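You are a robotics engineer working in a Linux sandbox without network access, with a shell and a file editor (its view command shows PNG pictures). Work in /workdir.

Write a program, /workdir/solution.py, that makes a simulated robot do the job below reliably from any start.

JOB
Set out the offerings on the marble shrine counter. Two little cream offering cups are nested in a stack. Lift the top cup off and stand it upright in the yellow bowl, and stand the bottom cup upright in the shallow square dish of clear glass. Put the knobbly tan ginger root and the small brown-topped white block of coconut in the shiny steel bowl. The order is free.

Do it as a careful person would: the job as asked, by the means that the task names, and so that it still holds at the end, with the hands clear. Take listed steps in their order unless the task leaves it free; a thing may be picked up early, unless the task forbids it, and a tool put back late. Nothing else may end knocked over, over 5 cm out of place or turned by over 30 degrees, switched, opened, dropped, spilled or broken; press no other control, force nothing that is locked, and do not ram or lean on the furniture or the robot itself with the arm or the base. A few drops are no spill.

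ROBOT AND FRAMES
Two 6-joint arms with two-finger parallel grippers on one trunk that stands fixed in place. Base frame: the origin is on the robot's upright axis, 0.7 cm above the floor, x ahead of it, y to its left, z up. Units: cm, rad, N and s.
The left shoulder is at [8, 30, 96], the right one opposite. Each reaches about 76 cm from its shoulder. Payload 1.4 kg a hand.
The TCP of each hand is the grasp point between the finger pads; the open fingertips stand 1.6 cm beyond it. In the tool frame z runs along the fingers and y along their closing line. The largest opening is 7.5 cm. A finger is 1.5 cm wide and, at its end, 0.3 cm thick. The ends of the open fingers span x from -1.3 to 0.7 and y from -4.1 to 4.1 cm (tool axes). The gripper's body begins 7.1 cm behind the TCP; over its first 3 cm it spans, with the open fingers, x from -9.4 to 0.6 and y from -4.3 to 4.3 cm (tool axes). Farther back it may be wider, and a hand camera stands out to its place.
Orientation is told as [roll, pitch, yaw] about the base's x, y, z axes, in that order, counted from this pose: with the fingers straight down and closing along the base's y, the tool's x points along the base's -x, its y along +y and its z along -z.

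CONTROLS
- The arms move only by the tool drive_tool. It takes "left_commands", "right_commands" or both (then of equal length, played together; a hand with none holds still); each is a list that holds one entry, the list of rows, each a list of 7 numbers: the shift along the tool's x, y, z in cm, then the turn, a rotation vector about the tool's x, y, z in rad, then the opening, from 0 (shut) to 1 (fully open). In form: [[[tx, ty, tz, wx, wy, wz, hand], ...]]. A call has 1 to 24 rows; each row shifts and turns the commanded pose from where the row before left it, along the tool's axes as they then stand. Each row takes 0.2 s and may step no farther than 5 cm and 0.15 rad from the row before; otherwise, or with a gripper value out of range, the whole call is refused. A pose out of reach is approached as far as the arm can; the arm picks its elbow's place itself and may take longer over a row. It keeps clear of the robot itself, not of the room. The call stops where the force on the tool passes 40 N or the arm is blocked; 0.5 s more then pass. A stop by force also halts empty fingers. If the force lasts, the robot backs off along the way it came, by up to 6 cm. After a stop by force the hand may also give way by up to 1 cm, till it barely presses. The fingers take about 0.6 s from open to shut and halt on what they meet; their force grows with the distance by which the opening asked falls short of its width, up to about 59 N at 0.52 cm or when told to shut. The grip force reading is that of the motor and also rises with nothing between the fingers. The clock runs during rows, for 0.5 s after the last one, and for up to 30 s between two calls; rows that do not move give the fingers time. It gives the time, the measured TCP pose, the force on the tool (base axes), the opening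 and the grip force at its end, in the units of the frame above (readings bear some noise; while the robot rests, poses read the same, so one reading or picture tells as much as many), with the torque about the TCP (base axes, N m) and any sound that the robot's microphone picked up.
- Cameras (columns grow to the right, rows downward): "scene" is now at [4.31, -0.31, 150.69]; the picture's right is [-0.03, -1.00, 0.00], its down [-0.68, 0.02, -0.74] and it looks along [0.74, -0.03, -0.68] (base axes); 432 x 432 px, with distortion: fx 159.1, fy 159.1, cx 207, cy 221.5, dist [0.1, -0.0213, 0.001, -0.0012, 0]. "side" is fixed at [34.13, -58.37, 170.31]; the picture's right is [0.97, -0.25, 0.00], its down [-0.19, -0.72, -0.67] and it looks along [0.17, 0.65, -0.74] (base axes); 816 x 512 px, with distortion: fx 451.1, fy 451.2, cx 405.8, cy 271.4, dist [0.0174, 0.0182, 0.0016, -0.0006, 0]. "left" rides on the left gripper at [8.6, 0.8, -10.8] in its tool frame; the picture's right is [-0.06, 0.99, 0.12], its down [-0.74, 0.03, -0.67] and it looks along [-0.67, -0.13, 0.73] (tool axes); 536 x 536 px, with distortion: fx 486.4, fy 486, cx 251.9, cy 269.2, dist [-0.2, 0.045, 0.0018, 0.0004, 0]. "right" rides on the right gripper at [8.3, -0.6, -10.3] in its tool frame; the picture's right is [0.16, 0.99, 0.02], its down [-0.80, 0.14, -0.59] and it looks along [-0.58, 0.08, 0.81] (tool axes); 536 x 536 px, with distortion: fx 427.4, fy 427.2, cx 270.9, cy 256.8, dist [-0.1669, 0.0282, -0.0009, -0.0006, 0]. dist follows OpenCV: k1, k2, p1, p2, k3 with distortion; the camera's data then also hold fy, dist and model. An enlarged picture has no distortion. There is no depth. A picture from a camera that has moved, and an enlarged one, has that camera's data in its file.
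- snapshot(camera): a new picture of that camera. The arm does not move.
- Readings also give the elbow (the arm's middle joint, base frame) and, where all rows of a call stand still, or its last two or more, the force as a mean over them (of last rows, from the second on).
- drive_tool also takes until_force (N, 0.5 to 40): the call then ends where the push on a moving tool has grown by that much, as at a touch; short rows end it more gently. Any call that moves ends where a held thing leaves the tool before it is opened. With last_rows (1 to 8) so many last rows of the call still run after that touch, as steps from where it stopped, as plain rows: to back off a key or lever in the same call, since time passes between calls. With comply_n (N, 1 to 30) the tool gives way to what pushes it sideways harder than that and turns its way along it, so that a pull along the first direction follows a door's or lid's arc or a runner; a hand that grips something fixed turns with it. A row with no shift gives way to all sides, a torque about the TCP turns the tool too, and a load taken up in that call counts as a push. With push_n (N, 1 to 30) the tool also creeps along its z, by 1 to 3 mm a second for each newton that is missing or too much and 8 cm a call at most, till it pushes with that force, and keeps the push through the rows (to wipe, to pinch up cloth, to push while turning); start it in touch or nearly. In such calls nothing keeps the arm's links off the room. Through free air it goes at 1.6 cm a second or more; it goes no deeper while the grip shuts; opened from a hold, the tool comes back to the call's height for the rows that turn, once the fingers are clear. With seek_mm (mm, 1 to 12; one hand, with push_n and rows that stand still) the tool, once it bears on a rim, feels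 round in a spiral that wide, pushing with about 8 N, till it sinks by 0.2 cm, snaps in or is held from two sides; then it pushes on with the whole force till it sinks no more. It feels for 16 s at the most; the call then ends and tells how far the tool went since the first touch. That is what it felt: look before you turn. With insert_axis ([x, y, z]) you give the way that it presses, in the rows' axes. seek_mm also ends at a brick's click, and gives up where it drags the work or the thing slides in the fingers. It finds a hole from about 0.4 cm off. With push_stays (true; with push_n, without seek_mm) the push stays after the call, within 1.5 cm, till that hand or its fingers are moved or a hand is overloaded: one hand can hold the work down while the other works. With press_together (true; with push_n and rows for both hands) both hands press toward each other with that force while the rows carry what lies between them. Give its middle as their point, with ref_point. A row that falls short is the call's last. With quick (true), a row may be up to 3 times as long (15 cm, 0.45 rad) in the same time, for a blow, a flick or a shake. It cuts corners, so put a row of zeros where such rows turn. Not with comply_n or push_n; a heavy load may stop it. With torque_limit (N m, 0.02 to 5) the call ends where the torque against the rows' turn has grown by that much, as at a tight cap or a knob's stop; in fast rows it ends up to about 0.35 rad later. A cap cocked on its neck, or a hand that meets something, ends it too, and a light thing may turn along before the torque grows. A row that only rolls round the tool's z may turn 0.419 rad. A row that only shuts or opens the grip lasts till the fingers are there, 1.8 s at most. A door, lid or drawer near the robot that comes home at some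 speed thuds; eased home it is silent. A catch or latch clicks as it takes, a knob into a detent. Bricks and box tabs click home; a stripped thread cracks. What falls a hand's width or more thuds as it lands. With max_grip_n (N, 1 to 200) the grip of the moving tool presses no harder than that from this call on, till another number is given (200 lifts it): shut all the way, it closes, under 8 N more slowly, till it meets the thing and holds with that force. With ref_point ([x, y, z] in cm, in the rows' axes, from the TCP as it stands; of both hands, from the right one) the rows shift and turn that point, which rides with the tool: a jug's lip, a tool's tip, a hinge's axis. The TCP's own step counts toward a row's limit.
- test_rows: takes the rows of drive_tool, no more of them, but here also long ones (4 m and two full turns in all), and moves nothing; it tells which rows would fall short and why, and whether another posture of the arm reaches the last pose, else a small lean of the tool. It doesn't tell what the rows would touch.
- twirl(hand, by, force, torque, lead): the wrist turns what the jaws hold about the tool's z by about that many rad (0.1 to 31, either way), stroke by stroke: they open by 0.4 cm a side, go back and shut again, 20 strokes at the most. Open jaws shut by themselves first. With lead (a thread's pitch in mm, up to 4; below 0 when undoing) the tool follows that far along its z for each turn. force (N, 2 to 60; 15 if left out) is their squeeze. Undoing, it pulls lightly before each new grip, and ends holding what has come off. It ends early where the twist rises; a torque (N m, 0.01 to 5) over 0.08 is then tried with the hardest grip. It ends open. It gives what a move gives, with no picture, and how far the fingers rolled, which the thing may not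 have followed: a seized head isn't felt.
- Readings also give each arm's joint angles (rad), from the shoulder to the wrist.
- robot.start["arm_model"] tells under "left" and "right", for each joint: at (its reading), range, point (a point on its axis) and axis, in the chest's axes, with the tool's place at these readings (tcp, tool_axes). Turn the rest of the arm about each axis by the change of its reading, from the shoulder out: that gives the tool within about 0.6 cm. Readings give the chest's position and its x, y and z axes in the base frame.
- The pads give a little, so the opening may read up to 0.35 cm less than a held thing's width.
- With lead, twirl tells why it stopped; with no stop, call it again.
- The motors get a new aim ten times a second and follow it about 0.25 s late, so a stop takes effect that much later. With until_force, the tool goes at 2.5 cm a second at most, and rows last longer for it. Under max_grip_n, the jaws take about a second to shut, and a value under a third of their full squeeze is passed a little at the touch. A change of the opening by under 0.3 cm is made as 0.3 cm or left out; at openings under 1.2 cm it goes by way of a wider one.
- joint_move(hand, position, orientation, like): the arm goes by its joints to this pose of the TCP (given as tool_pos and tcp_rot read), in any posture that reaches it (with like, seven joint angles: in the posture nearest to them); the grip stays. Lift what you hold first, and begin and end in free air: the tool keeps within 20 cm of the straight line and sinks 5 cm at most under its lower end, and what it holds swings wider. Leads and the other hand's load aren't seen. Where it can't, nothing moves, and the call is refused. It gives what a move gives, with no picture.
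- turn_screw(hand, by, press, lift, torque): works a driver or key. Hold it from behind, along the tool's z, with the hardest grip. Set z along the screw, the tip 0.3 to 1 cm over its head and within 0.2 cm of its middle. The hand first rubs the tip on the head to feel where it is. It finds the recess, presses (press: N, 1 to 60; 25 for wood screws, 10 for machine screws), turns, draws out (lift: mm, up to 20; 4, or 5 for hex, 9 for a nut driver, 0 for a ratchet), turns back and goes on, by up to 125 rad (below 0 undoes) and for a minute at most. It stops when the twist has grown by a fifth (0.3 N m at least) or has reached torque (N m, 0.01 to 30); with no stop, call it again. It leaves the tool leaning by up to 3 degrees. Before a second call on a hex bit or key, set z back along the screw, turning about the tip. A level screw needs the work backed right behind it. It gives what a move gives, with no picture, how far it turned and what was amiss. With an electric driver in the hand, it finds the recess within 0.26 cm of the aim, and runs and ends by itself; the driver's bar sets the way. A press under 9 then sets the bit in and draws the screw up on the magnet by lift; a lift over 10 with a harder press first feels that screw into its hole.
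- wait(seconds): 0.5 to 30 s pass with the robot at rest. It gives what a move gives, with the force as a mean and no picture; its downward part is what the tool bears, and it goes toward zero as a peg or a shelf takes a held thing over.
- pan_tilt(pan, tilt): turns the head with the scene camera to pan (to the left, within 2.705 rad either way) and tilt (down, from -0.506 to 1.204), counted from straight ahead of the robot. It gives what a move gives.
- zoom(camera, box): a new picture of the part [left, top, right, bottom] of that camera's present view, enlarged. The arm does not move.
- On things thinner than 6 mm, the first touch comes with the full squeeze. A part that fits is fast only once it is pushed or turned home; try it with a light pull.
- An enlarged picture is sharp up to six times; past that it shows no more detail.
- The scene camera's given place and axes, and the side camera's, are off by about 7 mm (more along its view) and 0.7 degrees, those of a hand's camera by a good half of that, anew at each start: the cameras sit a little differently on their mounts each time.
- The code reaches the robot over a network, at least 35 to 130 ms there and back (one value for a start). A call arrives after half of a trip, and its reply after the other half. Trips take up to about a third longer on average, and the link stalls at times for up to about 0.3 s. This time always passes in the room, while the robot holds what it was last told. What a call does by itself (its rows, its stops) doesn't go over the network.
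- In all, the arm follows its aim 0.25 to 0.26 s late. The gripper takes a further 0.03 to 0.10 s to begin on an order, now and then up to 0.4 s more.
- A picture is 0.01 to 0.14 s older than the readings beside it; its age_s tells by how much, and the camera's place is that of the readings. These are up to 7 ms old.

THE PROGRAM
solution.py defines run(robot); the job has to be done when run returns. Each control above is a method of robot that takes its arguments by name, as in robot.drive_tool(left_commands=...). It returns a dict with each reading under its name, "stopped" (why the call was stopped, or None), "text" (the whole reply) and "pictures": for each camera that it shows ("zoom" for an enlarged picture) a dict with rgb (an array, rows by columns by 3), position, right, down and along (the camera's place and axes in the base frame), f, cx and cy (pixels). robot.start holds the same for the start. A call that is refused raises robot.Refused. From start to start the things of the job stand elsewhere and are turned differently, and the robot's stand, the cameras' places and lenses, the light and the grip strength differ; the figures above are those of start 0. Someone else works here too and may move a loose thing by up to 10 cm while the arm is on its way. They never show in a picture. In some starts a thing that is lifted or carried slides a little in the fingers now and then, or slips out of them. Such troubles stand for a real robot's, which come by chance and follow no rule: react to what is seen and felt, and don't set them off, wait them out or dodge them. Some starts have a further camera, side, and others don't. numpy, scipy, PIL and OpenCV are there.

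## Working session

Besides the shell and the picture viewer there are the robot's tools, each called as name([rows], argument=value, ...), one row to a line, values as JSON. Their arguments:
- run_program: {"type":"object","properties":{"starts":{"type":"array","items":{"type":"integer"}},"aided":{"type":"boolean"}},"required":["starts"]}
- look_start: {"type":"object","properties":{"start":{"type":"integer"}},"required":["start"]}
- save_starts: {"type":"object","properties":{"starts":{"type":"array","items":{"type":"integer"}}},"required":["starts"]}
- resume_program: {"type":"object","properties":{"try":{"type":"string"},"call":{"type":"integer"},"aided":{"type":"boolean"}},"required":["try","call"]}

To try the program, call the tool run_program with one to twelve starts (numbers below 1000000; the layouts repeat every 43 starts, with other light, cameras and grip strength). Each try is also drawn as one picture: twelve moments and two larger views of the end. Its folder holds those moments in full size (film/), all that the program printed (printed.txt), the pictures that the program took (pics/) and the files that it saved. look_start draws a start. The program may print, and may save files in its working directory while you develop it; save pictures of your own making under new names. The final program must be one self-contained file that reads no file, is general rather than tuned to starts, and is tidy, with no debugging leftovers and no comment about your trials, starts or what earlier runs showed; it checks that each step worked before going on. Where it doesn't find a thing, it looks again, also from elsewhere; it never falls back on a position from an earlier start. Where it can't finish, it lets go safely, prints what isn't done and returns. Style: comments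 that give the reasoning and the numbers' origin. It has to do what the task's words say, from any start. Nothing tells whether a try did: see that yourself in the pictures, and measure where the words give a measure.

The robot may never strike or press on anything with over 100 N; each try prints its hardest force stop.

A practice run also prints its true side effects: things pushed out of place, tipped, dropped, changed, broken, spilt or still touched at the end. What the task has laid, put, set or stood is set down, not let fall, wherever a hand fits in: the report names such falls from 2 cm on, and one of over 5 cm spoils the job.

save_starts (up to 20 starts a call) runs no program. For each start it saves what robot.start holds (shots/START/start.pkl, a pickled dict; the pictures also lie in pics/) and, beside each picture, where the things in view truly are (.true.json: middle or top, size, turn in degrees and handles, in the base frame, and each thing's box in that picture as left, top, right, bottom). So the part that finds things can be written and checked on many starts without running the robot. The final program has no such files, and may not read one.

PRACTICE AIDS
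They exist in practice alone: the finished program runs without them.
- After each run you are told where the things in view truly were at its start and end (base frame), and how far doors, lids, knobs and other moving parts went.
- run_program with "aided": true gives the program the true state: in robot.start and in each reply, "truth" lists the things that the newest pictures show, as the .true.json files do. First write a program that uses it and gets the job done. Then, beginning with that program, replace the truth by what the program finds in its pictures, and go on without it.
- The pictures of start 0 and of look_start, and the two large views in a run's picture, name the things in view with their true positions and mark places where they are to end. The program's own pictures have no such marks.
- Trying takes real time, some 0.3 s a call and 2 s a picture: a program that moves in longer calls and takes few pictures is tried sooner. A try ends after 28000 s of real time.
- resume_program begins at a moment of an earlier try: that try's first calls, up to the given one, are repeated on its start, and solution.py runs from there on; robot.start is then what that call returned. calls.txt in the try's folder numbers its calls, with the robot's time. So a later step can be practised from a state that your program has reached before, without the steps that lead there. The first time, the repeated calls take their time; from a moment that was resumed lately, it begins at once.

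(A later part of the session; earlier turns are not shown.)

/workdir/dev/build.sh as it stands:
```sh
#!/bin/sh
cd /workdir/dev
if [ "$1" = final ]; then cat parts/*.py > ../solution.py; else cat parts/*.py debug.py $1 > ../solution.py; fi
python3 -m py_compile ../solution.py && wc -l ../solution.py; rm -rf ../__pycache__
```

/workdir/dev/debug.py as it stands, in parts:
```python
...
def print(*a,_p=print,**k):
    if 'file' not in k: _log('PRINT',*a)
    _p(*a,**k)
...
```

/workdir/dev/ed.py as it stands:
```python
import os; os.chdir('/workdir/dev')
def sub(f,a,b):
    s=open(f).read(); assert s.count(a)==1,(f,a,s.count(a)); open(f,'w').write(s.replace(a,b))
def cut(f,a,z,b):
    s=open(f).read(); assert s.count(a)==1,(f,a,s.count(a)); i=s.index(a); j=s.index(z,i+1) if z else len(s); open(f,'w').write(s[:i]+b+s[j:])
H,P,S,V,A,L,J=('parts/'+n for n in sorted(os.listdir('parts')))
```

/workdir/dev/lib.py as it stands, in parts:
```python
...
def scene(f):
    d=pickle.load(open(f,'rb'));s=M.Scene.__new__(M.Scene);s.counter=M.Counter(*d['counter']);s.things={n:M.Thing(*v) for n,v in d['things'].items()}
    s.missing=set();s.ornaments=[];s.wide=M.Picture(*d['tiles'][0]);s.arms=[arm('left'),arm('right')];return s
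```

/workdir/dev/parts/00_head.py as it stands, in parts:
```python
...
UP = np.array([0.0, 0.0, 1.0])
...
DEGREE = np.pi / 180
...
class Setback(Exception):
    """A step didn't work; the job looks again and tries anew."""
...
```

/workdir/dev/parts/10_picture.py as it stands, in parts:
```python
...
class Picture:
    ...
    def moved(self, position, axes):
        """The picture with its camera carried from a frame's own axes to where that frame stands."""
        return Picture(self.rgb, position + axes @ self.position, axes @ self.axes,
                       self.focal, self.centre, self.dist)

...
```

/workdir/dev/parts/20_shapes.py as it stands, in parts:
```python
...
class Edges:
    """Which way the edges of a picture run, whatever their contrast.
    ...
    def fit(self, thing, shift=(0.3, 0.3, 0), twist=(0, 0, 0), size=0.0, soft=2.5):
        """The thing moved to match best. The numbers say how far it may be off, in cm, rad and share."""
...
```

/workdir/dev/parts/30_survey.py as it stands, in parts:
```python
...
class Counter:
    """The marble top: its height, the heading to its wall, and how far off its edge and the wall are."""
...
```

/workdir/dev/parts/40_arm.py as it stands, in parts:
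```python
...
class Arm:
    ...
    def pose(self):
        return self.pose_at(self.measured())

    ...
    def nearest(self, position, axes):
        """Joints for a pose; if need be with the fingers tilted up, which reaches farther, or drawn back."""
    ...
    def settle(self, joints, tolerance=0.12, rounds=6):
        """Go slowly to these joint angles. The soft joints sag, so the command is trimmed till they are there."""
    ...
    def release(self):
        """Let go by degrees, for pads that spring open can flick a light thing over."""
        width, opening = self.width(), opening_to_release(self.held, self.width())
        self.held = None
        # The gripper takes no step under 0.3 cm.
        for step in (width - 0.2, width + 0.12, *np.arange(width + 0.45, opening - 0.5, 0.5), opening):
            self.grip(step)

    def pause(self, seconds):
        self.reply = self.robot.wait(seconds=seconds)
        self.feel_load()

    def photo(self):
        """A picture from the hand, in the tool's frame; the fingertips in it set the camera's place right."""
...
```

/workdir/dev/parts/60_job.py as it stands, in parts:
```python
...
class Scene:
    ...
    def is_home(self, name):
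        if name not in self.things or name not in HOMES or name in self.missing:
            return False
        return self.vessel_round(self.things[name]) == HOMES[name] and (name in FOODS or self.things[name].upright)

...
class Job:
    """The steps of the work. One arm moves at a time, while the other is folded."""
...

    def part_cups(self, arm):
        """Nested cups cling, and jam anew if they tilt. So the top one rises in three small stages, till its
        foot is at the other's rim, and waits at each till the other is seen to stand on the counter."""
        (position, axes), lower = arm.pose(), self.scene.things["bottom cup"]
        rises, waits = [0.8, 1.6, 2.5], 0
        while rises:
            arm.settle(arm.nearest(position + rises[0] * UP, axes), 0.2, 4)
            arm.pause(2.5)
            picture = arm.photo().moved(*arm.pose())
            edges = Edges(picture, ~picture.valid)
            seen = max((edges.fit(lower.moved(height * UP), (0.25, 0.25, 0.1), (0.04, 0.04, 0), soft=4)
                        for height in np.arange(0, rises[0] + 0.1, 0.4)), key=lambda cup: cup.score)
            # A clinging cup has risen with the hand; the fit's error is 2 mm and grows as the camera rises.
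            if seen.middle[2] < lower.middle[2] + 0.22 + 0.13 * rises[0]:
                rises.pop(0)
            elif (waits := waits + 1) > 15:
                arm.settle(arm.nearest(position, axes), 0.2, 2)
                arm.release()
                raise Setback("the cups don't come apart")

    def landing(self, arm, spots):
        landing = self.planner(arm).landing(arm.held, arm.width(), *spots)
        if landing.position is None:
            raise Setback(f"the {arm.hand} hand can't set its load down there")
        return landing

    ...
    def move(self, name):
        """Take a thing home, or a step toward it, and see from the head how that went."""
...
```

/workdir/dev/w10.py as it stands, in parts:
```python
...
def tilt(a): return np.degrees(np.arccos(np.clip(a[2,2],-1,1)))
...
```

View /tmp/m.jpg

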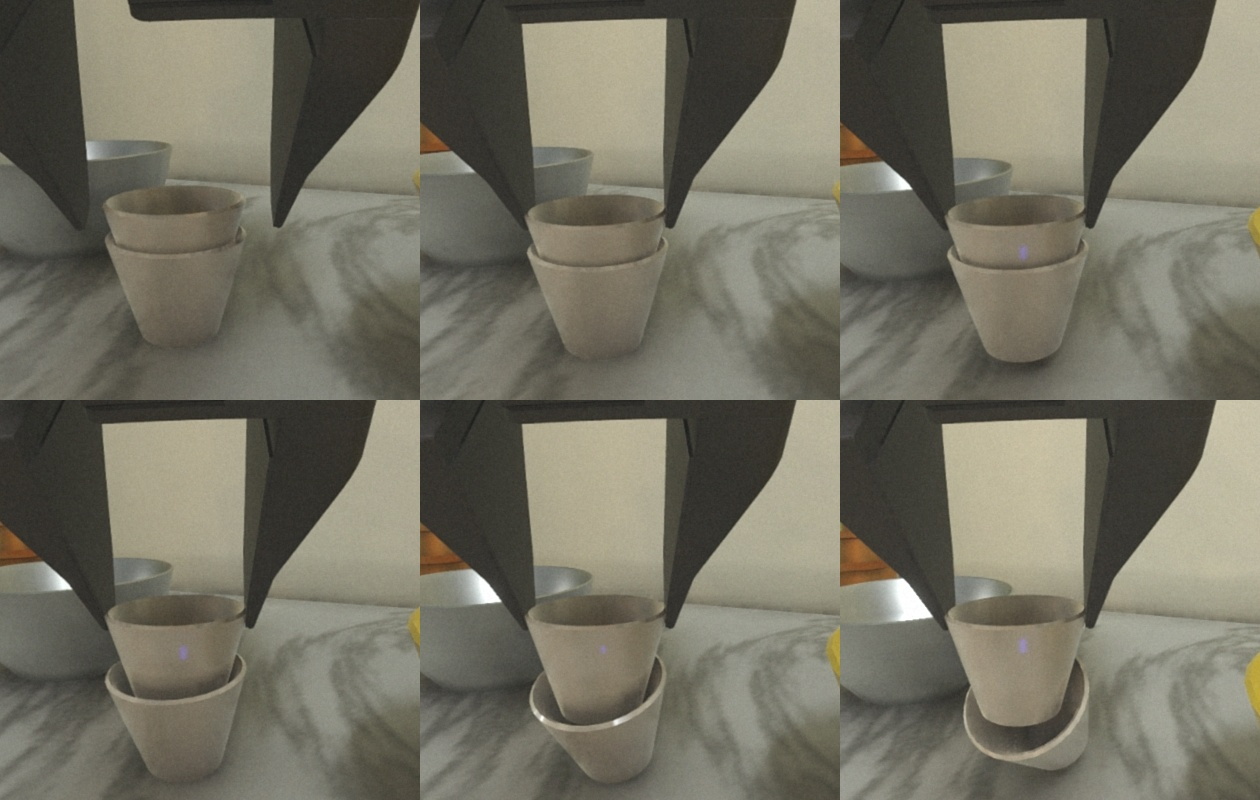

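```bash
cd /workdir/runs/069_start245 && grep -v "   part" log.txt | cut -c1-200 | sed -n 3,32p; echo; grep "   part" log.txt | awk '{k=$1; if(!(k in best)|| $4>best[k]){best[k]=$4; line[k]=$0}} END{for(k in line) print line[k]}' | sort -n | cut -c1-150; python3 - <<'EOF'
import cv2,glob,numpy as np
fs=sorted(glob.glob('pics/*right.png'))
print(fs[:14])
ims=[cv2.imread(f)[::-1,::-1][150:500,110:430] for f in fs[4:12]]
cv2.imwrite('/tmp/m.jpg',np.vstack([np.hstack(ims[:4]),np.hstack(ims[4:])]))
EOF
cd ..; grep DEPTH 069*/log.txt 068*/log.txt | cut -c1-100
```

```text
  9   10.5 transfer left stack reach 62 33.98 grasp 0.28 yaw -35 tilt 70 4.70 0.1s
  9   10.5 transfer right stack reach 52 0.29 grasp 0.00 yaw 22 tilt 40 4.70 0.0s
 11   29.2   look r reg [-1.62 -0.19  0.24] [-1.26 -0.37 -4.76]
 11   29.2   confirm top cup 0.61 [-0.09 -0.04  0.02]
 12   29.2   glance |yel 53.4,-29.4 1.61 |ste 70.2,4.3 1.47 |gla 53.7,-44.0 1.33 |gin 52.8,19.4 1.42 |coc 62.5,24.2 1.38 |top 55.8,-10.1 0.61 0.3s
 12   29.2 transfer right stack reach 52 0.29 grasp 0.00 yaw 22 tilt 40 4.70 0.0s
 14   32.0   look r reg [-1.51 -0.16  0.18] [-1.17 -0.41 -4.81]
 14   32.0   confirm top cup 0.65 [0.   0.01 0.02]
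 20   37.7   settle [ 0.07  0.02 -0.05] trim [-2  6 -3  0  5 -1] F [1.3, 1.0, 1.0]
 21   37.7   look r reg [-1.54 -0.26  0.12] [-1.2  -0.4  -4.68]
 21   37.7   confirm top cup 0.64 [ 0.02  0.01 -0.  ]
 22   39.9   grip 0.00 -> 4.62 27.20
 23   39.9   DEPTH 1.12 lift 0.03 score 0.64 True
 25   41.7   settle [-0.11 -0.02 -0.01] trim [ -2   5 -16   0   3  -1] F [5.5, 2.6, 2.6]
 27   44.7   settle [-0.11 -0.03 -0.04] trim [ -2   5 -16   0   3  -1] F [-0.3, 0.1, -1.5]
 30   48.9   settle [-0.08  0.01  0.06] trim [ -2   5 -16   0   3  -1] F [-7.3, -2.1, -4.3]
 32   51.9   settle [-0.08  0.01  0.06] trim [ -2   5 -16   0   3  -1] F [-6.2, -1.7, -3.4]
 34   55.3   settle [-0.08  0.01  0.06] trim [ -2   5 -16   0   3  -1] F [-6.2, -1.7, -3.0]
 38   60.5   settle [-0.08  0.01 -0.15] trim [-1  6 -9 -3  2 -1] F [-11.3, -5.3, -5.1]
 42   65.3   look r reg [-1.52 -0.22  0.19] [-1.19 -0.37 -4.65] held [0.84 0.01 2.24] lean 0 0.72
 42   65.3   landing 0.51 yaw 1 tilt 40 fall 0.00 total -0.00 0.0s
 44   68.4   look r reg [-1.33 -0.6   0.5 ] [-1.02  0.14 -4.52] held [ 0.89 -0.02  2.24] lean 1 0.70
 44   68.4   confirm yellow 0.85 [-0.13 -0.24  0.08]
 46   70.0   look r reg [-1.45 -0.84  0.47] [-1.05  0.1  -4.24] held [ 0.88 -0.03  2.21] lean 1 0.76
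 46   70.0   confirm yellow 0.86 [-0.09 -0.03  0.09]
 46   70.0   landing 0.51 yaw 0 tilt 40 fall 0.00 total -0.00 0.0s
 48   72.8   settle [0.   0.05 0.  ] trim [ 4 -5 -4 -7 -7  5] F [6.5, -1.2, 2.4]
 56   78.1   touch [ 0.36  0.1  -0.22] [(54.7, -28.6, 96.4, 0), (58.1, -9.4, 96.0, 0)]
 68   89.7 survey |yel 53.4,-29.4 1.56 |ste 70.2,4.3 1.48 |gla 53.7,-44.0 1.34 |gin 52.7,19.4 1.50 |coc 62.5,24.2 1.41 |top 53.6,-29.1 1.52H |bot 57.4,-10.2 1.14 3.4s
 68   89.7   truth |cup0 54.6,-28.6 y153 t0 |yell 54.1,-28.7 y-20 t0 |cup1 58.1,-9.4 y177 t0 |glas 54.0,-42.9 y84 t0 |ging 53.7,20.0 y-174 t0 |stee 71.2,5.0 y-85 t0 |coco 63.5,25.0 y2 t0

 27   44.7    part 0.55 z 0.74 lean 0 [(56.5, -9.4, 98.0, 1), (56.5, -9.4, 96.6, 1)]
 29   47.9    part 0.49 z 0.03 lean 2 [(56.5, -9.4, 98.0, 1), (56.4, -9.4, 96.0, 3)]
 32   51.9    part 0.28 z 1.89 lean 1 [(56.5, -9.4, 98.9, 0), (57.2, -9.5, 96.4, 23)]
 34   55.3    part 0.27 z 1.90 lean 2 [(56.5, -9.4, 98.9, 0), (57.2, -9.5, 96.4, 23)]
 36   58.6    part 0.27 z 0.33 lean 7 [(56.5, -9.4, 98.9, 0), (57.4, -9.4, 96.3, 17)]
 40   63.6    part 0.28 z 0.35 lean 1 [(56.5, -9.4, 99.6, 0), (58.1, -9.4, 96.0, 0)]
['pics/000_right.png', 'pics/014_right.png', 'pics/017_right.png', 'pics/025_right.png', 'pics/028_right.png', 'pics/032_right.png', 'pics/035_right.png', 'pics/038_right.png', 'pics/041_right.png', 'pics/043_right.png', 'pics/048_right.png', 'pics/050_right.png', 'pics/053_right.png', 'pics/055_right.png']
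069_start156/log.txt: 19   32.5   DEPTH 1.06 lift 0.05 score 0.64 True
069_start188/log.txt: 24   42.2   DEPTH 1.00 lift 0.04 score 0.65 True
069_start194/log.txt: 23   45.7   DEPTH 1.47 lift 0.10 score 0.52 False
069_start194/log.txt: 41   62.6   DEPTH 1.09 lift 0.01 score 0.45 True
069_start197/log.txt: 19   40.3   DEPTH 0.79 lift 0.04 score 0.69 True
069_start231/log.txt: 22   39.4   DEPTH 1.29 lift 0.13 score 0.62 True
069_start237/log.txt: 21   37.6   DEPTH 0.86 lift 0.09 score 0.50 True
069_start240/log.txt: 21   39.9   DEPTH 0.95 lift 0.05 score 0.68 True
069_start245/log.txt: 23   39.9   DEPTH 1.12 lift 0.03 score 0.64 True
068_start188/log.txt: 20   41.3   DEPTH 1.07 lift 0.08 score 0.65 True
068_start188/log.txt: 31   52.4   DEPTH 1.19 lift 0.09 score 0.56 True
068_start188/log.txt: 42   62.6   DEPTH 0.97 lift 0.19 score 0.45 True
068_start188/log.txt: 54   73.8   DEPTH 1.31 lift 0.01 score 0.57 False
068_start188/log.txt: 64   83.2   DEPTH 0.95 lift -0.05 score 0.56 True
068_start197/log.txt: 32   53.7   DEPTH 1.20 lift 0.12 score 0.63 True
068_start197/log.txt: 41   62.1   DEPTH 1.51 lift 0.04 score 0.56 False
068_start197/log.txt: 50   70.2   DEPTH 1.13 lift 0.03 score 0.59 True
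068_start197/log.txt: 58   77.8   DEPTH 1.07 lift 0.07 score 0.56 True
068_start231/log.txt: 23   43.1   DEPTH 1.13 lift 0.08 score 0.69 True
068_start231/log.txt: 43   60.3   DEPTH 0.87 lift 0.01 score 0.61 True
068_start231/log.txt: 78   87.9   DEPTH 0.93 lift 0.05 score 0.49 True
068_start231/log.txt: 92  100.1   DEPTH 1.02 lift 0.02 score 0.60 True
068_start237/log.txt: 20   40.5   DEPTH 0.99 lift 0.05 score 0.50 True
068_start237/log.txt: 28   48.0   DEPTH 0.98 lift 0.01 score 0.51 True
068_start237/log.txt: 36   55.2   DEPTH 0.83 lift 0.03 score 0.44 True
068_start237/log.txt: 45   63.0   DEPTH 0.23 lift 0.01 score 0.38 False
068_start237/log.txt: 54   70.6   DEPTH 1.03 lift 0.02 score 0.49 True
068_start27/log.txt: 21   40.9   DEPTH 0.97 lift 0.06 score 0.65 True
068_start27/log.txt: 29   48.2   DEPTH 0.87 lift -0.01 score 0.57 True
068_start27/log.txt: 37   55.3   DEPTH 0.94 lift 0.05 score 0.56 True
068_start27/log.txt: 45   62.5   DEPTH 0.97 lift 0.01 score 0.56 True
068_start65/log.txt: 27   51.2   DEPTH 1.11 lift -0.02 score 0.56 True
068_start65/log.txt: 39   61.9   DEPTH 1.09 lift 0.01 score 0.52 True
068_start65/log.txt: 52   72.5   DEPTH 1.06 lift 0.03 score 0.53 True
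068_start65/log.txt: 60   79.8   DEPTH 0.95 lift 0.06 score 0.46 True
```

View /tmp/m.jpg

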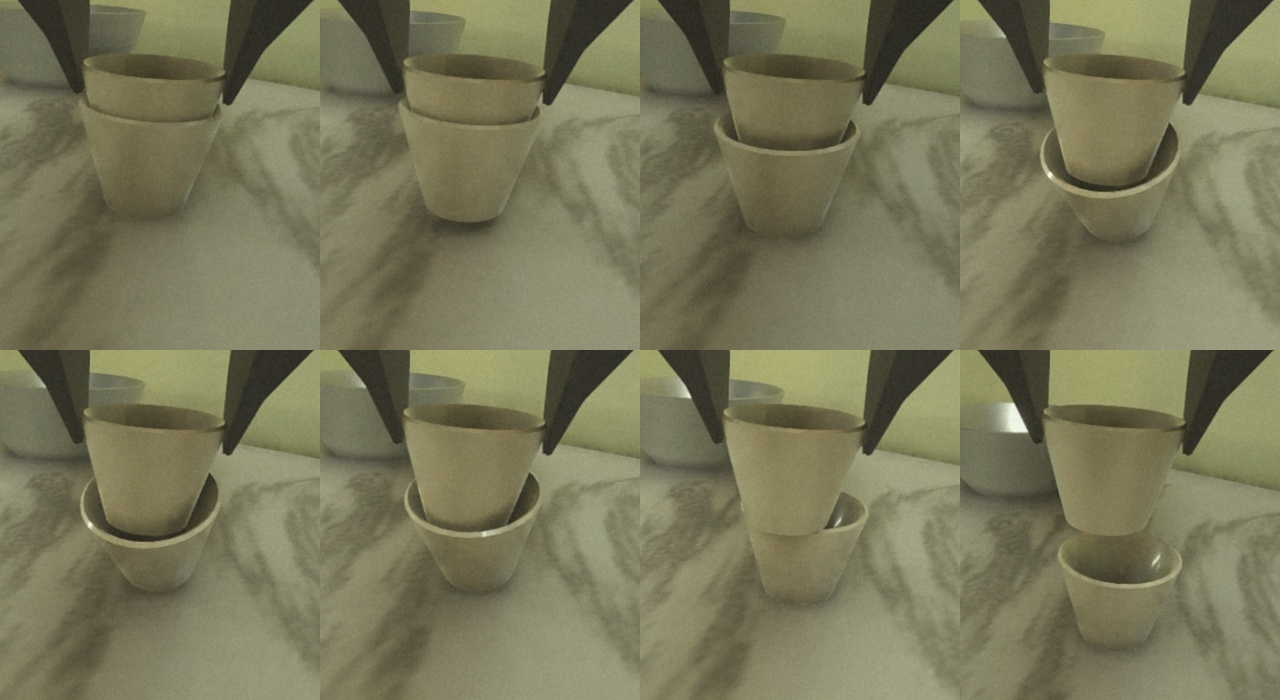

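```bash
cd /workdir/runs && cat > /tmp/p.py <<'EOF'
import glob,re,ast,numpy as np,collections
out=collections.Counter();seqs=[]
for f in sorted(glob.glob('0[0-6]*/log.txt')):
    best={}
    for l in open(f):
        if '   part' in l:
            w=l.split()
            try: k=int(w[0]);s=float(w[3]);z=float(w[5]);ln=int(w[7]);tr=ast.literal_eval(l[l.index('['):])
            except Exception: continue
            if len(tr)<2: continue
            if k not in best or s>best[k][0]: best[k]=(s,z,tr,float(w[1]),ln)
    if not best: continue
    z0=min(min(t[2] for t in b[2]) for b in best.values())
    seq=[]
    for k,(s,z,tr,t,ln) in sorted(best.items()):
        lo=min(tr,key=lambda c:c[2]);hi=max(tr,key=lambda c:c[2])
        seq.append((round(lo[2]-z0,1),lo[3],ln,round(hi[0]-lo[0],1),round(hi[1]-lo[1],1)))
        if lo[2]-z0<.15 and s>.35: out[(lo[3],ln)]+=1
    if max(q[1] for q in seq)>=2: print(f[:-8],seq[:6])
print(sorted(out.items()))
EOF
python3 /tmp/p.py
```

```text
033_start6 [(0.7, 2, 1, 0.0, 0.0), (0.0, 0, 1, 0.1, 0.2), (0.0, 0, 0, 0.3, 0.3), (0.0, 0, 1, 0.2, 0.2)]
037_start65 [(0.8, 2, 3, -0.1, 0.1), (0.0, 0, 0, -0.1, 0.3), (0.0, 0, 0, 0.1, 0.4), (0.0, 0, 1, 0.2, 0.4)]
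037_start71 [(0.8, 2, 2, 0.1, 0.0), (0.0, 0, 0, 0.2, -0.1), (0.0, 0, 1, 0.4, 0.0), (0.0, 0, 1, 0.5, 0.0)]
040_start114 [(0.5, 2, 3, 0.1, 0.0), (0.0, 0, 0, 0.2, 0.0), (0.0, 0, 0, 0.1, -0.1), (0.0, 0, 0, 0.2, -0.1)]
044_start133 [(0.6, 2, 2, 0.1, -0.1), (0.0, 0, 0, 0.1, -0.2), (0.0, 0, 1, 0.3, -0.2), (0.0, 0, 1, 0.2, -0.2)]
044_start139 [(0.5, 2, 1, 0.0, 0.0), (0.0, 0, 0, 0.1, 0.1), (0.0, 0, 1, 0.3, 0.1), (0.0, 0, 1, 0.2, 0.1)]
045_start154 [(0.7, 2, 2, 0.0, 0.1), (0.0, 0, 0, 0.0, 0.1), (0.0, 0, 1, -0.1, 0.2), (0.0, 0, 0, 0.1, 0.3)]
069_start156 [(0.6, 2, 1, 0.1, 0.0), (0.0, 0, 1, 0.1, 0.0), (0.0, 0, 1, 0.2, -0.1), (0.0, 0, 1, 0.2, -0.2)]
069_start197 [(0.7, 1, 1, 0.0, 0.0), (0.0, 4, 3, 0.1, 0.1), (0.3, 16, 6, -0.3, 0.0), (0.7, 37, 1, -1.3, -0.1), (0.0, 3, 1, -2.5, -0.2), (0.0, 3, 2, -2.5, -0.2)]
069_start245 [(0.6, 1, 0, 0.0, 0.0), (0.0, 3, 2, 0.1, 0.0), (0.4, 23, 1, -0.7, 0.1), (0.4, 23, 2, -0.7, 0.1), (0.3, 17, 7, -0.9, 0.0), (0.0, 0, 1, -1.6, 0.0)]
[((0, 0), 140), ((0, 1), 191), ((0, 2), 8), ((0, 3), 5), ((0, 4), 3), ((0, 6), 2), ((1, 1), 2), ((1, 2), 1), ((3, 2), 1), ((4, 3), 1)]
```

```bash
cd /workdir/dev && cat x12.py; grep -n "def slant" -A4 parts/00_head.py; cat > /tmp/e.py <<'EOF'
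from ed import *
cut(J,'    def part_cups(self, arm):','    def landing(self, arm, spots):','''    def part_cups(self, arm):
        """Nested cups cling, and jam anew if they tilt. So the top one rises in three small stages, till its
        foot is at the other's rim, and halts at each till the other is seen to stand on the counter."""
        (position, axes), lower = arm.pose(), self.scene.things["bottom cup"]
        for rise in (0.8, 1.6, 2.5):
            for _ in range(8):
                arm.settle(arm.nearest(position + rise * UP, axes), 0.2, 4)
                arm.pause(2.5)
                picture = arm.photo().moved(*arm.pose())
                edges = Edges(picture, ~picture.valid)
                seen = max((edges.fit(lower.moved(height * UP), (0.25, 0.25, 0.1), (0.04, 0.04, 0), soft=4)
                            for height in np.arange(0, rise + 0.1, 0.4)), key=lambda cup: cup.score)
                # A cup that hangs askew, or has slid aside, matches no better than the veins do.
                plain = seen.score > 0.38
                # A clinging cup has risen with the hand; the fit's errors grow as the camera rises.
                clings = plain and seen.middle[2] > lower.middle[2] + 0.22 + 0.13 * rise
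                if plain and not clings and seen.axes[2, 2] > np.cos(2 * rise * DEGREE):
                    break
            if clings:
                arm.settle(arm.nearest(position, axes), 0.2, 2)
                arm.release()
                raise Setback("the cups don't come apart")

''')
EOF
PYTHONPATH=. python3 /tmp/e.py && grep -n "def part_cups" -A28 parts/60_job.py | tail -8
```

```text
_h=Job.holds_top_cup
def _h2(s,*a):
    _G['n']+=1;return _h(s,*a) and _G['n']>3
Job.holds_top_cup=_h2
def _run(robot):
    job=Job(robot);job.move('top cup')
    if not job.scene.is_home('top cup'): job.move('top cup')
59:def slant(direction):
60-    """Angle of unit vector(s) from straight down."""
61-    return np.arccos(np.clip(-direction[..., 2], -1, 1))
62-
63-
292-                raise Setback("the cups don't come apart")
293-
294-    def landing(self, arm, spots):
295-        landing = self.planner(arm).landing(arm.held, arm.width(), *spots)
296-        if landing.position is None:
297-            raise Setback(f"the {arm.hand} hand can't set its load down there")
298-        return landing
299-
```

```bash
cd /workdir/dev && cat > x14.py <<'EOF'
def _run(robot):
    job=Job(robot);job.move('top cup')
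    if not job.scene.is_home('top cup'): job.move('top cup')
EOF
sh build.sh x14.py
```

```text
1861 ../solution.py
```

run_program(starts=[197,245,283,288,260,263,270,275], aided=true)

```text
start 197: the program ran to its end; ended at 106 s after 69 calls; force stops 0; side effects: none; picture: runs/070_start197/film.png
truly, at the start (base frame, cm): offering cup middle [54.7, 0.8, 98.9], turned -175.0 degrees; yellow dish middle [55.5, -12.5, 99.0], turned 123.0 degrees; offering cup middle [54.7, 0.8, 97.8], turned -175.0 degrees; glass ashtray middle [70.3, -32.4, 97.3], turned 179.0 degrees; fresh ginger root middle [50.2, 36.7, 97.1], turned -75.0 degrees; weighing bowl middle [59.2, 13.0, 98.8], turned 18.0 degrees; dried coconut piece middle [59.2, 34.4, 96.8], turned -84.0 degrees; incense bowl middle [54.0, 59.1, 100.5], turned 155.0 degrees; pagoda ornament middle [70.8, 36.0, 107.4], turned -179.0 degrees
truly, at the end (base frame, cm): offering cup middle [56.0, -12.5, 98.2], turned 171.0 degrees; yellow dish middle [55.5, -12.5, 99.0], turned 123.0 degrees; offering cup middle [54.8, 0.8, 97.8], turned -175.0 degrees; glass ashtray middle [70.3, -32.4, 97.3], turned 179.0 degrees; fresh ginger root middle [50.2, 36.7, 97.1], turned -75.0 degrees; weighing bowl middle [59.2, 13.0, 98.8], turned 18.0 degrees; dried coconut piece middle [59.2, 34.4, 96.8], turned -84.0 degrees

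start 245: the program ran to its end; ended at 101 s after 67 calls; force stops 0; side effects: none; picture: runs/070_start245/film.png
truly, at the start (base frame, cm): offering cup middle [56.6, -9.3, 97.2], turned 175.0 degrees; yellow dish middle [54.1, -28.7, 97.2], turned -20.0 degrees; offering cup middle [56.6, -9.3, 96.0], turned 175.0 degrees; glass ashtray middle [54.0, -42.9, 95.4], turned 84.0 degrees; fresh ginger root middle [53.7, 20.0, 95.3], turned -174.0 degrees; weighing bowl middle [71.2, 5.0, 97.0], turned -85.0 degrees; dried coconut piece middle [63.5, 25.0, 95.0], turned 2.0 degrees; incense bowl middle [65.5, 47.9, 98.7], turned 146.0 degrees; pagoda ornament middle [77.2, 30.4, 105.7], turned -178.0 degrees; pagoda ornament middle [68.2, -32.4, 108.4], turned -155.0 degrees
truly, at the end (base frame, cm): offering cup middle [54.5, -28.8, 96.4], turned 153.0 degrees; yellow dish middle [54.1, -28.7, 97.2], turned -20.0 degrees; offering cup middle [56.4, -9.3, 96.0], turned 175.0 degrees; glass ashtray middle [54.0, -42.9, 95.4], turned 84.0 degrees; fresh ginger root middle [53.7, 20.0, 95.3], turned -174.0 degrees; weighing bowl middle [71.2, 5.0, 97.0], turned -85.0 degrees; dried coconut piece middle [63.5, 25.0, 95.0], turned 2.0 degrees

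start 283: the program ran to its end; ended at 90 s after 62 calls; force stops 0; side effects: none; picture: runs/070_start283/film.png
truly, at the start (base frame, cm): offering cup middle [54.7, 0.8, 98.9], turned -175.0 degrees; yellow dish middle [55.5, -12.5, 99.0], turned 123.0 degrees; offering cup middle [54.7, 0.8, 97.8], turned -175.0 degrees; glass ashtray middle [70.3, -32.4, 97.3], turned 179.0 degrees; fresh ginger root middle [50.2, 36.7, 97.1], turned -75.0 degrees; weighing bowl middle [59.2, 13.0, 98.8], turned 18.0 degrees; dried coconut piece middle [59.2, 34.4, 96.8], turned -84.0 degrees; incense bowl middle [54.0, 59.1, 100.5], turned 155.0 degrees; pagoda ornament middle [70.8, 36.0, 107.4], turned -179.0 degrees
truly, at the end (base frame, cm): offering cup middle [55.8, -12.5, 98.2], turned 172.0 degrees; yellow dish middle [55.5, -12.5, 99.0], turned 123.0 degrees; offering cup middle [54.7, 0.7, 97.8], turned -175.0 degrees; glass ashtray middle [70.3, -32.4, 97.3], turned 179.0 degrees; fresh ginger root middle [50.2, 36.7, 97.1], turned -75.0 degrees; weighing bowl middle [59.2, 13.0, 98.8], turned 18.0 degrees; dried coconut piece middle [59.2, 34.4, 96.8], turned -84.0 degrees

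start 288: the program ran to its end; ended at 94 s after 60 calls; force stops 0; side effects: none; picture: runs/070_start288/film.png
truly, at the start (base frame, cm): offering cup middle [56.6, -9.3, 97.2], turned 175.0 degrees; yellow dish middle [54.1, -28.7, 97.2], turned -20.0 degrees; offering cup middle [56.6, -9.3, 96.0], turned 175.0 degrees; glass ashtray middle [54.0, -42.9, 95.4], turned 84.0 degrees; fresh ginger root middle [53.7, 20.0, 95.3], turned -174.0 degrees; weighing bowl middle [71.2, 5.0, 97.0], turned -85.0 degrees; dried coconut piece middle [63.5, 25.0, 95.0], turned 2.0 degrees; incense bowl middle [65.5, 47.9, 98.7], turned 146.0 degrees; pagoda ornament middle [77.2, 30.4, 105.7], turned -178.0 degrees; pagoda ornament middle [68.2, -32.4, 108.4], turned -155.0 degrees
truly, at the end (base frame, cm): offering cup middle [54.3, -28.7, 96.4], turned 151.0 degrees; yellow dish middle [54.1, -28.7, 97.2], turned -20.0 degrees; offering cup middle [56.3, -9.3, 96.0], turned 174.0 degrees; glass ashtray middle [54.0, -42.9, 95.4], turned 84.0 degrees; fresh ginger root middle [53.7, 20.0, 95.3], turned -174.0 degrees; weighing bowl middle [71.2, 5.0, 97.0], turned -85.0 degrees; dried coconut piece middle [63.5, 25.0, 95.0], turned 2.0 degrees

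start 260: the program ran to its end; ended at 96 s after 61 calls; force stops 0; side effects: none; picture: runs/070_start260/film.png
truly, at the start (base frame, cm): offering cup middle [51.8, 31.6, 98.5], turned -137.0 degrees; yellow dish middle [60.4, 23.0, 98.6], turned -44.0 degrees; offering cup middle [51.8, 31.6, 97.4], turned -137.0 degrees; glass ashtray middle [67.9, 9.5, 96.9], turned -74.0 degrees; fresh ginger root middle [42.6, 58.4, 96.7], turned 66.0 degrees; weighing bowl middle [56.7, 47.0, 98.4], turned 113.0 degrees; dried coconut piece middle [25.6, 68.1, 96.4], turned -7.0 degrees; incense bowl middle [16.9, 77.5, 100.1], turned -173.0 degrees; pagoda ornament middle [35.9, 75.0, 108.4], turned -149.0 degrees
truly, at the end (base frame, cm): offering cup middle [60.7, 22.9, 97.8], turned -151.0 degrees; yellow dish middle [60.4, 23.0, 98.6], turned -44.0 degrees; offering cup middle [51.9, 31.7, 97.4], turned -137.0 degrees; glass ashtray middle [67.9, 9.5, 96.9], turned -74.0 degrees; fresh ginger root middle [42.6, 58.4, 96.7], turned 66.0 degrees; weighing bowl middle [56.7, 47.0, 98.4], turned 113.0 degrees; dried coconut piece middle [25.6, 68.1, 96.4], turned -7.0 degrees

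start 263: the program ran to its end; ended at 126 s after 87 calls; force stops 0; side effects: none; picture: runs/070_start263/film.png
truly, at the start (base frame, cm): offering cup middle [53.2, -10.5, 97.2], turned 180.0 degrees; yellow dish middle [58.3, -24.3, 97.2], turned -97.0 degrees; offering cup middle [53.2, -10.5, 96.0], turned 180.0 degrees; glass ashtray middle [52.6, -44.6, 95.4], turned 105.0 degrees; fresh ginger root middle [61.6, 24.9, 95.3], turned 107.0 degrees; weighing bowl middle [66.3, -1.3, 97.0], turned -105.0 degrees; dried coconut piece middle [56.6, 15.6, 95.0], turned 39.0 degrees; incense bowl middle [58.2, 45.6, 98.7], turned 126.0 degrees; pagoda ornament middle [73.3, 31.5, 105.9], turned 140.0 degrees; pagoda ornament middle [73.5, -29.1, 108.5], turned 159.0 degrees
truly, at the end (base frame, cm): offering cup middle [58.3, -24.6, 96.4], turned 163.0 degrees; yellow dish middle [58.3, -24.3, 97.2], turned -97.0 degrees; offering cup middle [53.1, -10.6, 96.0], turned 178.0 degrees; glass ashtray middle [52.6, -44.6, 95.4], turned 105.0 degrees; fresh ginger root middle [61.6, 24.9, 95.3], turned 107.0 degrees; weighing bowl middle [66.3, -1.3, 97.0], turned -105.0 degrees; dried coconut piece middle [56.6, 15.6, 95.0], turned 39.0 degrees

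start 270: the program ran to its end; ended at 89 s after 60 calls; force stops 0; side effects: none; picture: runs/070_start270/film.png
truly, at the start (base frame, cm): offering cup middle [52.1, -5.4, 98.4], turned 178.0 degrees; yellow dish middle [54.9, -16.5, 98.5], turned 93.0 degrees; offering cup middle [52.1, -5.4, 97.2], turned 178.0 degrees; glass ashtray middle [56.0, -32.4, 96.6], turned 134.0 degrees; fresh ginger root middle [59.9, 23.2, 96.5], turned 120.0 degrees; weighing bowl middle [53.8, 9.5, 98.2], turned 153.0 degrees; dried coconut piece middle [62.6, 30.6, 96.2], turned -20.0 degrees; incense bowl middle [58.1, 52.1, 99.9], turned -145.0 degrees; pagoda ornament middle [70.2, -23.2, 109.7], turned 162.0 degrees; pagoda ornament middle [71.0, 37.0, 107.3], turned -169.0 degrees
truly, at the end (base frame, cm): offering cup middle [54.5, -16.6, 97.6], turned 166.0 degrees; yellow dish middle [54.9, -16.5, 98.5], turned 93.0 degrees; offering cup middle [51.8, -5.6, 97.2], turned 178.0 degrees; glass ashtray middle [56.0, -32.4, 96.6], turned 134.0 degrees; fresh ginger root middle [59.9, 23.2, 96.5], turned 120.0 degrees; weighing bowl middle [53.8, 9.5, 98.2], turned 153.0 degrees; dried coconut piece middle [62.6, 30.6, 96.2], turned -20.0 degrees

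start 275: the program ran to its end; ended at 121 s after 91 calls; force stops 0; side effects: none; picture: runs/070_start275/film.png
truly, at the start (base frame, cm): offering cup middle [53.5, -3.2, 98.6], turned 177.0 degrees; yellow dish middle [50.3, -15.1, 98.7], turned 7.0 degrees; offering cup middle [53.5, -3.2, 97.4], turned 177.0 degrees; glass ashtray middle [54.3, -32.3, 96.9], turned 111.0 degrees; fresh ginger root middle [59.7, 31.0, 96.7], turned -143.0 degrees; weighing bowl middle [68.5, 15.6, 98.4], turned 170.0 degrees; dried coconut piece middle [51.8, 35.3, 96.4], turned 138.0 degrees; incense bowl middle [60.3, 54.4, 100.2], turned 175.0 degrees; pagoda ornament middle [71.6, 32.2, 108.5], turned 155.0 degrees; pagoda ornament middle [72.6, -30.2, 110.8], turned -177.0 degrees
truly, at the end (base frame, cm): offering cup middle [50.5, -15.3, 97.8], turned 163.0 degrees; yellow dish middle [50.3, -15.1, 98.7], turned 7.0 degrees; offering cup middle [53.2, -3.2, 97.4], turned 173.0 degrees; glass ashtray middle [54.3, -32.3, 96.9], turned 111.0 degrees; fresh ginger root middle [59.7, 31.0, 96.7], turned -143.0 degrees; weighing bowl middle [68.5, 15.6, 98.4], turned 170.0 degrees; dried coconut piece middle [51.8, 35.3, 96.4], turned 138.0 degrees
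Moving the top cup: the load slipped out of the right hand.
```

```bash
cd /workdir/runs && sed -i "s/'0\[0-6\]\*/'07*/; s/if max(q\[1\] for q in seq)>=2: //" /tmp/p.py && python3 /tmp/p.py; grep DEPTH 070*/log.txt | cut -c1-90; grep -v "   part" 070_start275/log.txt | cut -c1-190 | sed -n 10,32p
```

```text
070_start197 [(1.0, 1, 1, 0.0, 0.0), (0.0, 0, 1, 0.0, 0.0), (0.0, 0, 1, 0.0, 0.0), (0.0, 0, 0, 0.0, 0.0)]
070_start245 [(0.6, 2, 1, 0.0, -0.1), (0.0, 0, 1, 0.1, -0.2), (0.0, 0, 1, 0.2, -0.2), (0.0, 0, 1, 0.2, -0.1)]
070_start260 [(0.0, 0, 1, -0.1, -0.1), (0.0, 0, 0, 0.0, -0.1), (0.0, 0, 0, -0.2, -0.2)]
070_start263 [(0.0, 0, 0, 0.1, 0.1), (0.0, 0, 0, 0.2, 0.1), (0.0, 0, 0, 0.2, 0.1)]
070_start270 [(0.7, 1, 1, 0.0, 0.0), (0.0, 0, 1, 0.1, 0.0), (0.0, 0, 1, 0.2, 0.1), (0.0, 0, 1, 0.2, 0.1)]
070_start275 [(0.1, 2, 3, 0.3, 0.1), (0.1, 1, 2, 0.3, 0.1), (0.0, 1, 2, 0.3, 0.1), (0.0, 0, 2, 0.3, 0.1), (0.0, 0, 1, 0.2, 0.1), (0.0, 0, 0, 0.3, 0.2)]
070_start283 [(0.9, 0, 0, 0.0, 0.0), (0.0, 0, 0, 0.0, 0.0), (0.0, 0, 1, 0.2, 0.1), (0.0, 0, 0, 0.1, 0.0)]
070_start288 [(0.8, 0, 1, 0.0, 0.0), (0.0, 0, 1, 0.2, -0.1), (0.0, 0, 1, 0.2, -0.1), (0.0, 0, 1, 0.3, -0.1)]
[((0, 0), 9), ((0, 1), 14), ((0, 2), 1), ((1, 2), 2), ((2, 3), 1)]
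070_start197/log.txt: 21   55.1   DEPTH 1.22 lift 0.11 score 0.63 True
070_start245/log.txt: 24   53.9   DEPTH 0.86 lift 0.08 score 0.64 True
070_start260/log.txt: 22   55.7   DEPTH 1.03 lift 0.07 score 0.63 True
070_start263/log.txt: 21   56.8   DEPTH 0.67 lift 0.11 score 0.61 False
070_start263/log.txt: 44   77.6   DEPTH 0.96 lift 0.03 score 0.56 True
070_start270/log.txt: 21   46.4   DEPTH 0.78 lift 0.06 score 0.67 True
070_start275/log.txt: 21   45.2   DEPTH 1.12 lift 0.11 score 0.66 True
070_start275/log.txt: 43   68.7   DEPTH 0.95 lift 0.03 score 0.54 True
070_start283/log.txt: 19   44.4   DEPTH 1.02 lift 0.04 score 0.67 True
070_start288/log.txt: 20   49.9   DEPTH 1.22 lift 0.07 score 0.68 True
 14   38.2   confirm top cup 0.70 [ 0.05  0.04 -0.07]
 18   42.7   settle [-0.01  0.01  0.1 ] trim [-2 -9  7 -6  2  4] F [2.7, 0.8, 0.4]
 19   42.7   look r reg [0.09 0.08 0.01] [ 1.5  -1.41 -1.39]
 19   42.7   confirm top cup 0.68 [ 0.01  0.03 -0.07]
 20   45.2   grip 0.00 -> 4.52 26.10
 21   45.2   DEPTH 1.12 lift 0.11 score 0.66 True
 24   47.9 STOPPED stopped in row 1 (right hand): the held thing left the tool; the commanded pose is now the measured one
 24   47.9 PRINT Moving the top cup: the load slipped out of the right hand.
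 32   53.6 survey |yel 49.9,-15.3 1.65 |ste 68.6,15.1 1.42 |gla 54.0,-32.3 1.38 |gin 59.9,30.7 1.42 |coc 52.2,35.0 1.33 |top 53.4,-3.1 1.37 1.7s
 32   53.6   truth |cup0 53.3,-2.8 y173 t0 |yell 50.3,-15.1 y7 t0 |cup1 53.3,-2.8 y173 t0 |glas 54.3,-32.3 y111 t0 |ging 59.7,31.0 y-143 t0 |stee 68.5,15.6 y170 t0 |coco 51.8,35.3 y138 t0
 32   53.6 transfer left stack reach 56 1.22 grasp 0.04 yaw -35 tilt 52 4.70 0.4s
 32   53.6 transfer right stack reach 53 0.29 grasp 0.00 yaw 30 tilt 40 4.70 0.0s
 34   60.1   look r reg [-0.03  0.25 -0.  ] [ 1.43 -1.11 -1.55]
 34   60.1   confirm top cup 0.56 [-0.19 -0.09  0.06]
 35   60.1   glance |yel 49.9,-15.3 1.65 |ste 68.6,15.1 1.42 |gla 54.0,-32.3 1.38 |gin 59.9,30.7 1.42 |coc 52.2,35.0 1.33 |top 53.2,-3.2 0.56 0.5s
 35   60.1 transfer right stack reach 52 0.29 grasp 0.00 yaw 30 tilt 40 4.70 0.0s
 37   63.1   look r reg [0.07 0.19 0.03] [ 1.49 -1.08 -1.55]
 37   63.1   confirm top cup 0.61 [-0.01  0.01  0.11]
 40   66.5   settle [-0.03 -0.11  0.04] trim [ -5 -16  11 -13   1  -1] F [-1.5, 0.3, -1.1]
 41   66.5   look r reg [ 0.02  0.22 -0.01] [ 1.52 -1.24 -1.52]
 41   66.5   confirm top cup 0.54 [-0.01  0.03  0.09]
 42   68.7   grip 0.00 -> 4.45 25.90
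 43   68.7   DEPTH 0.95 lift 0.03 score 0.54 True
```

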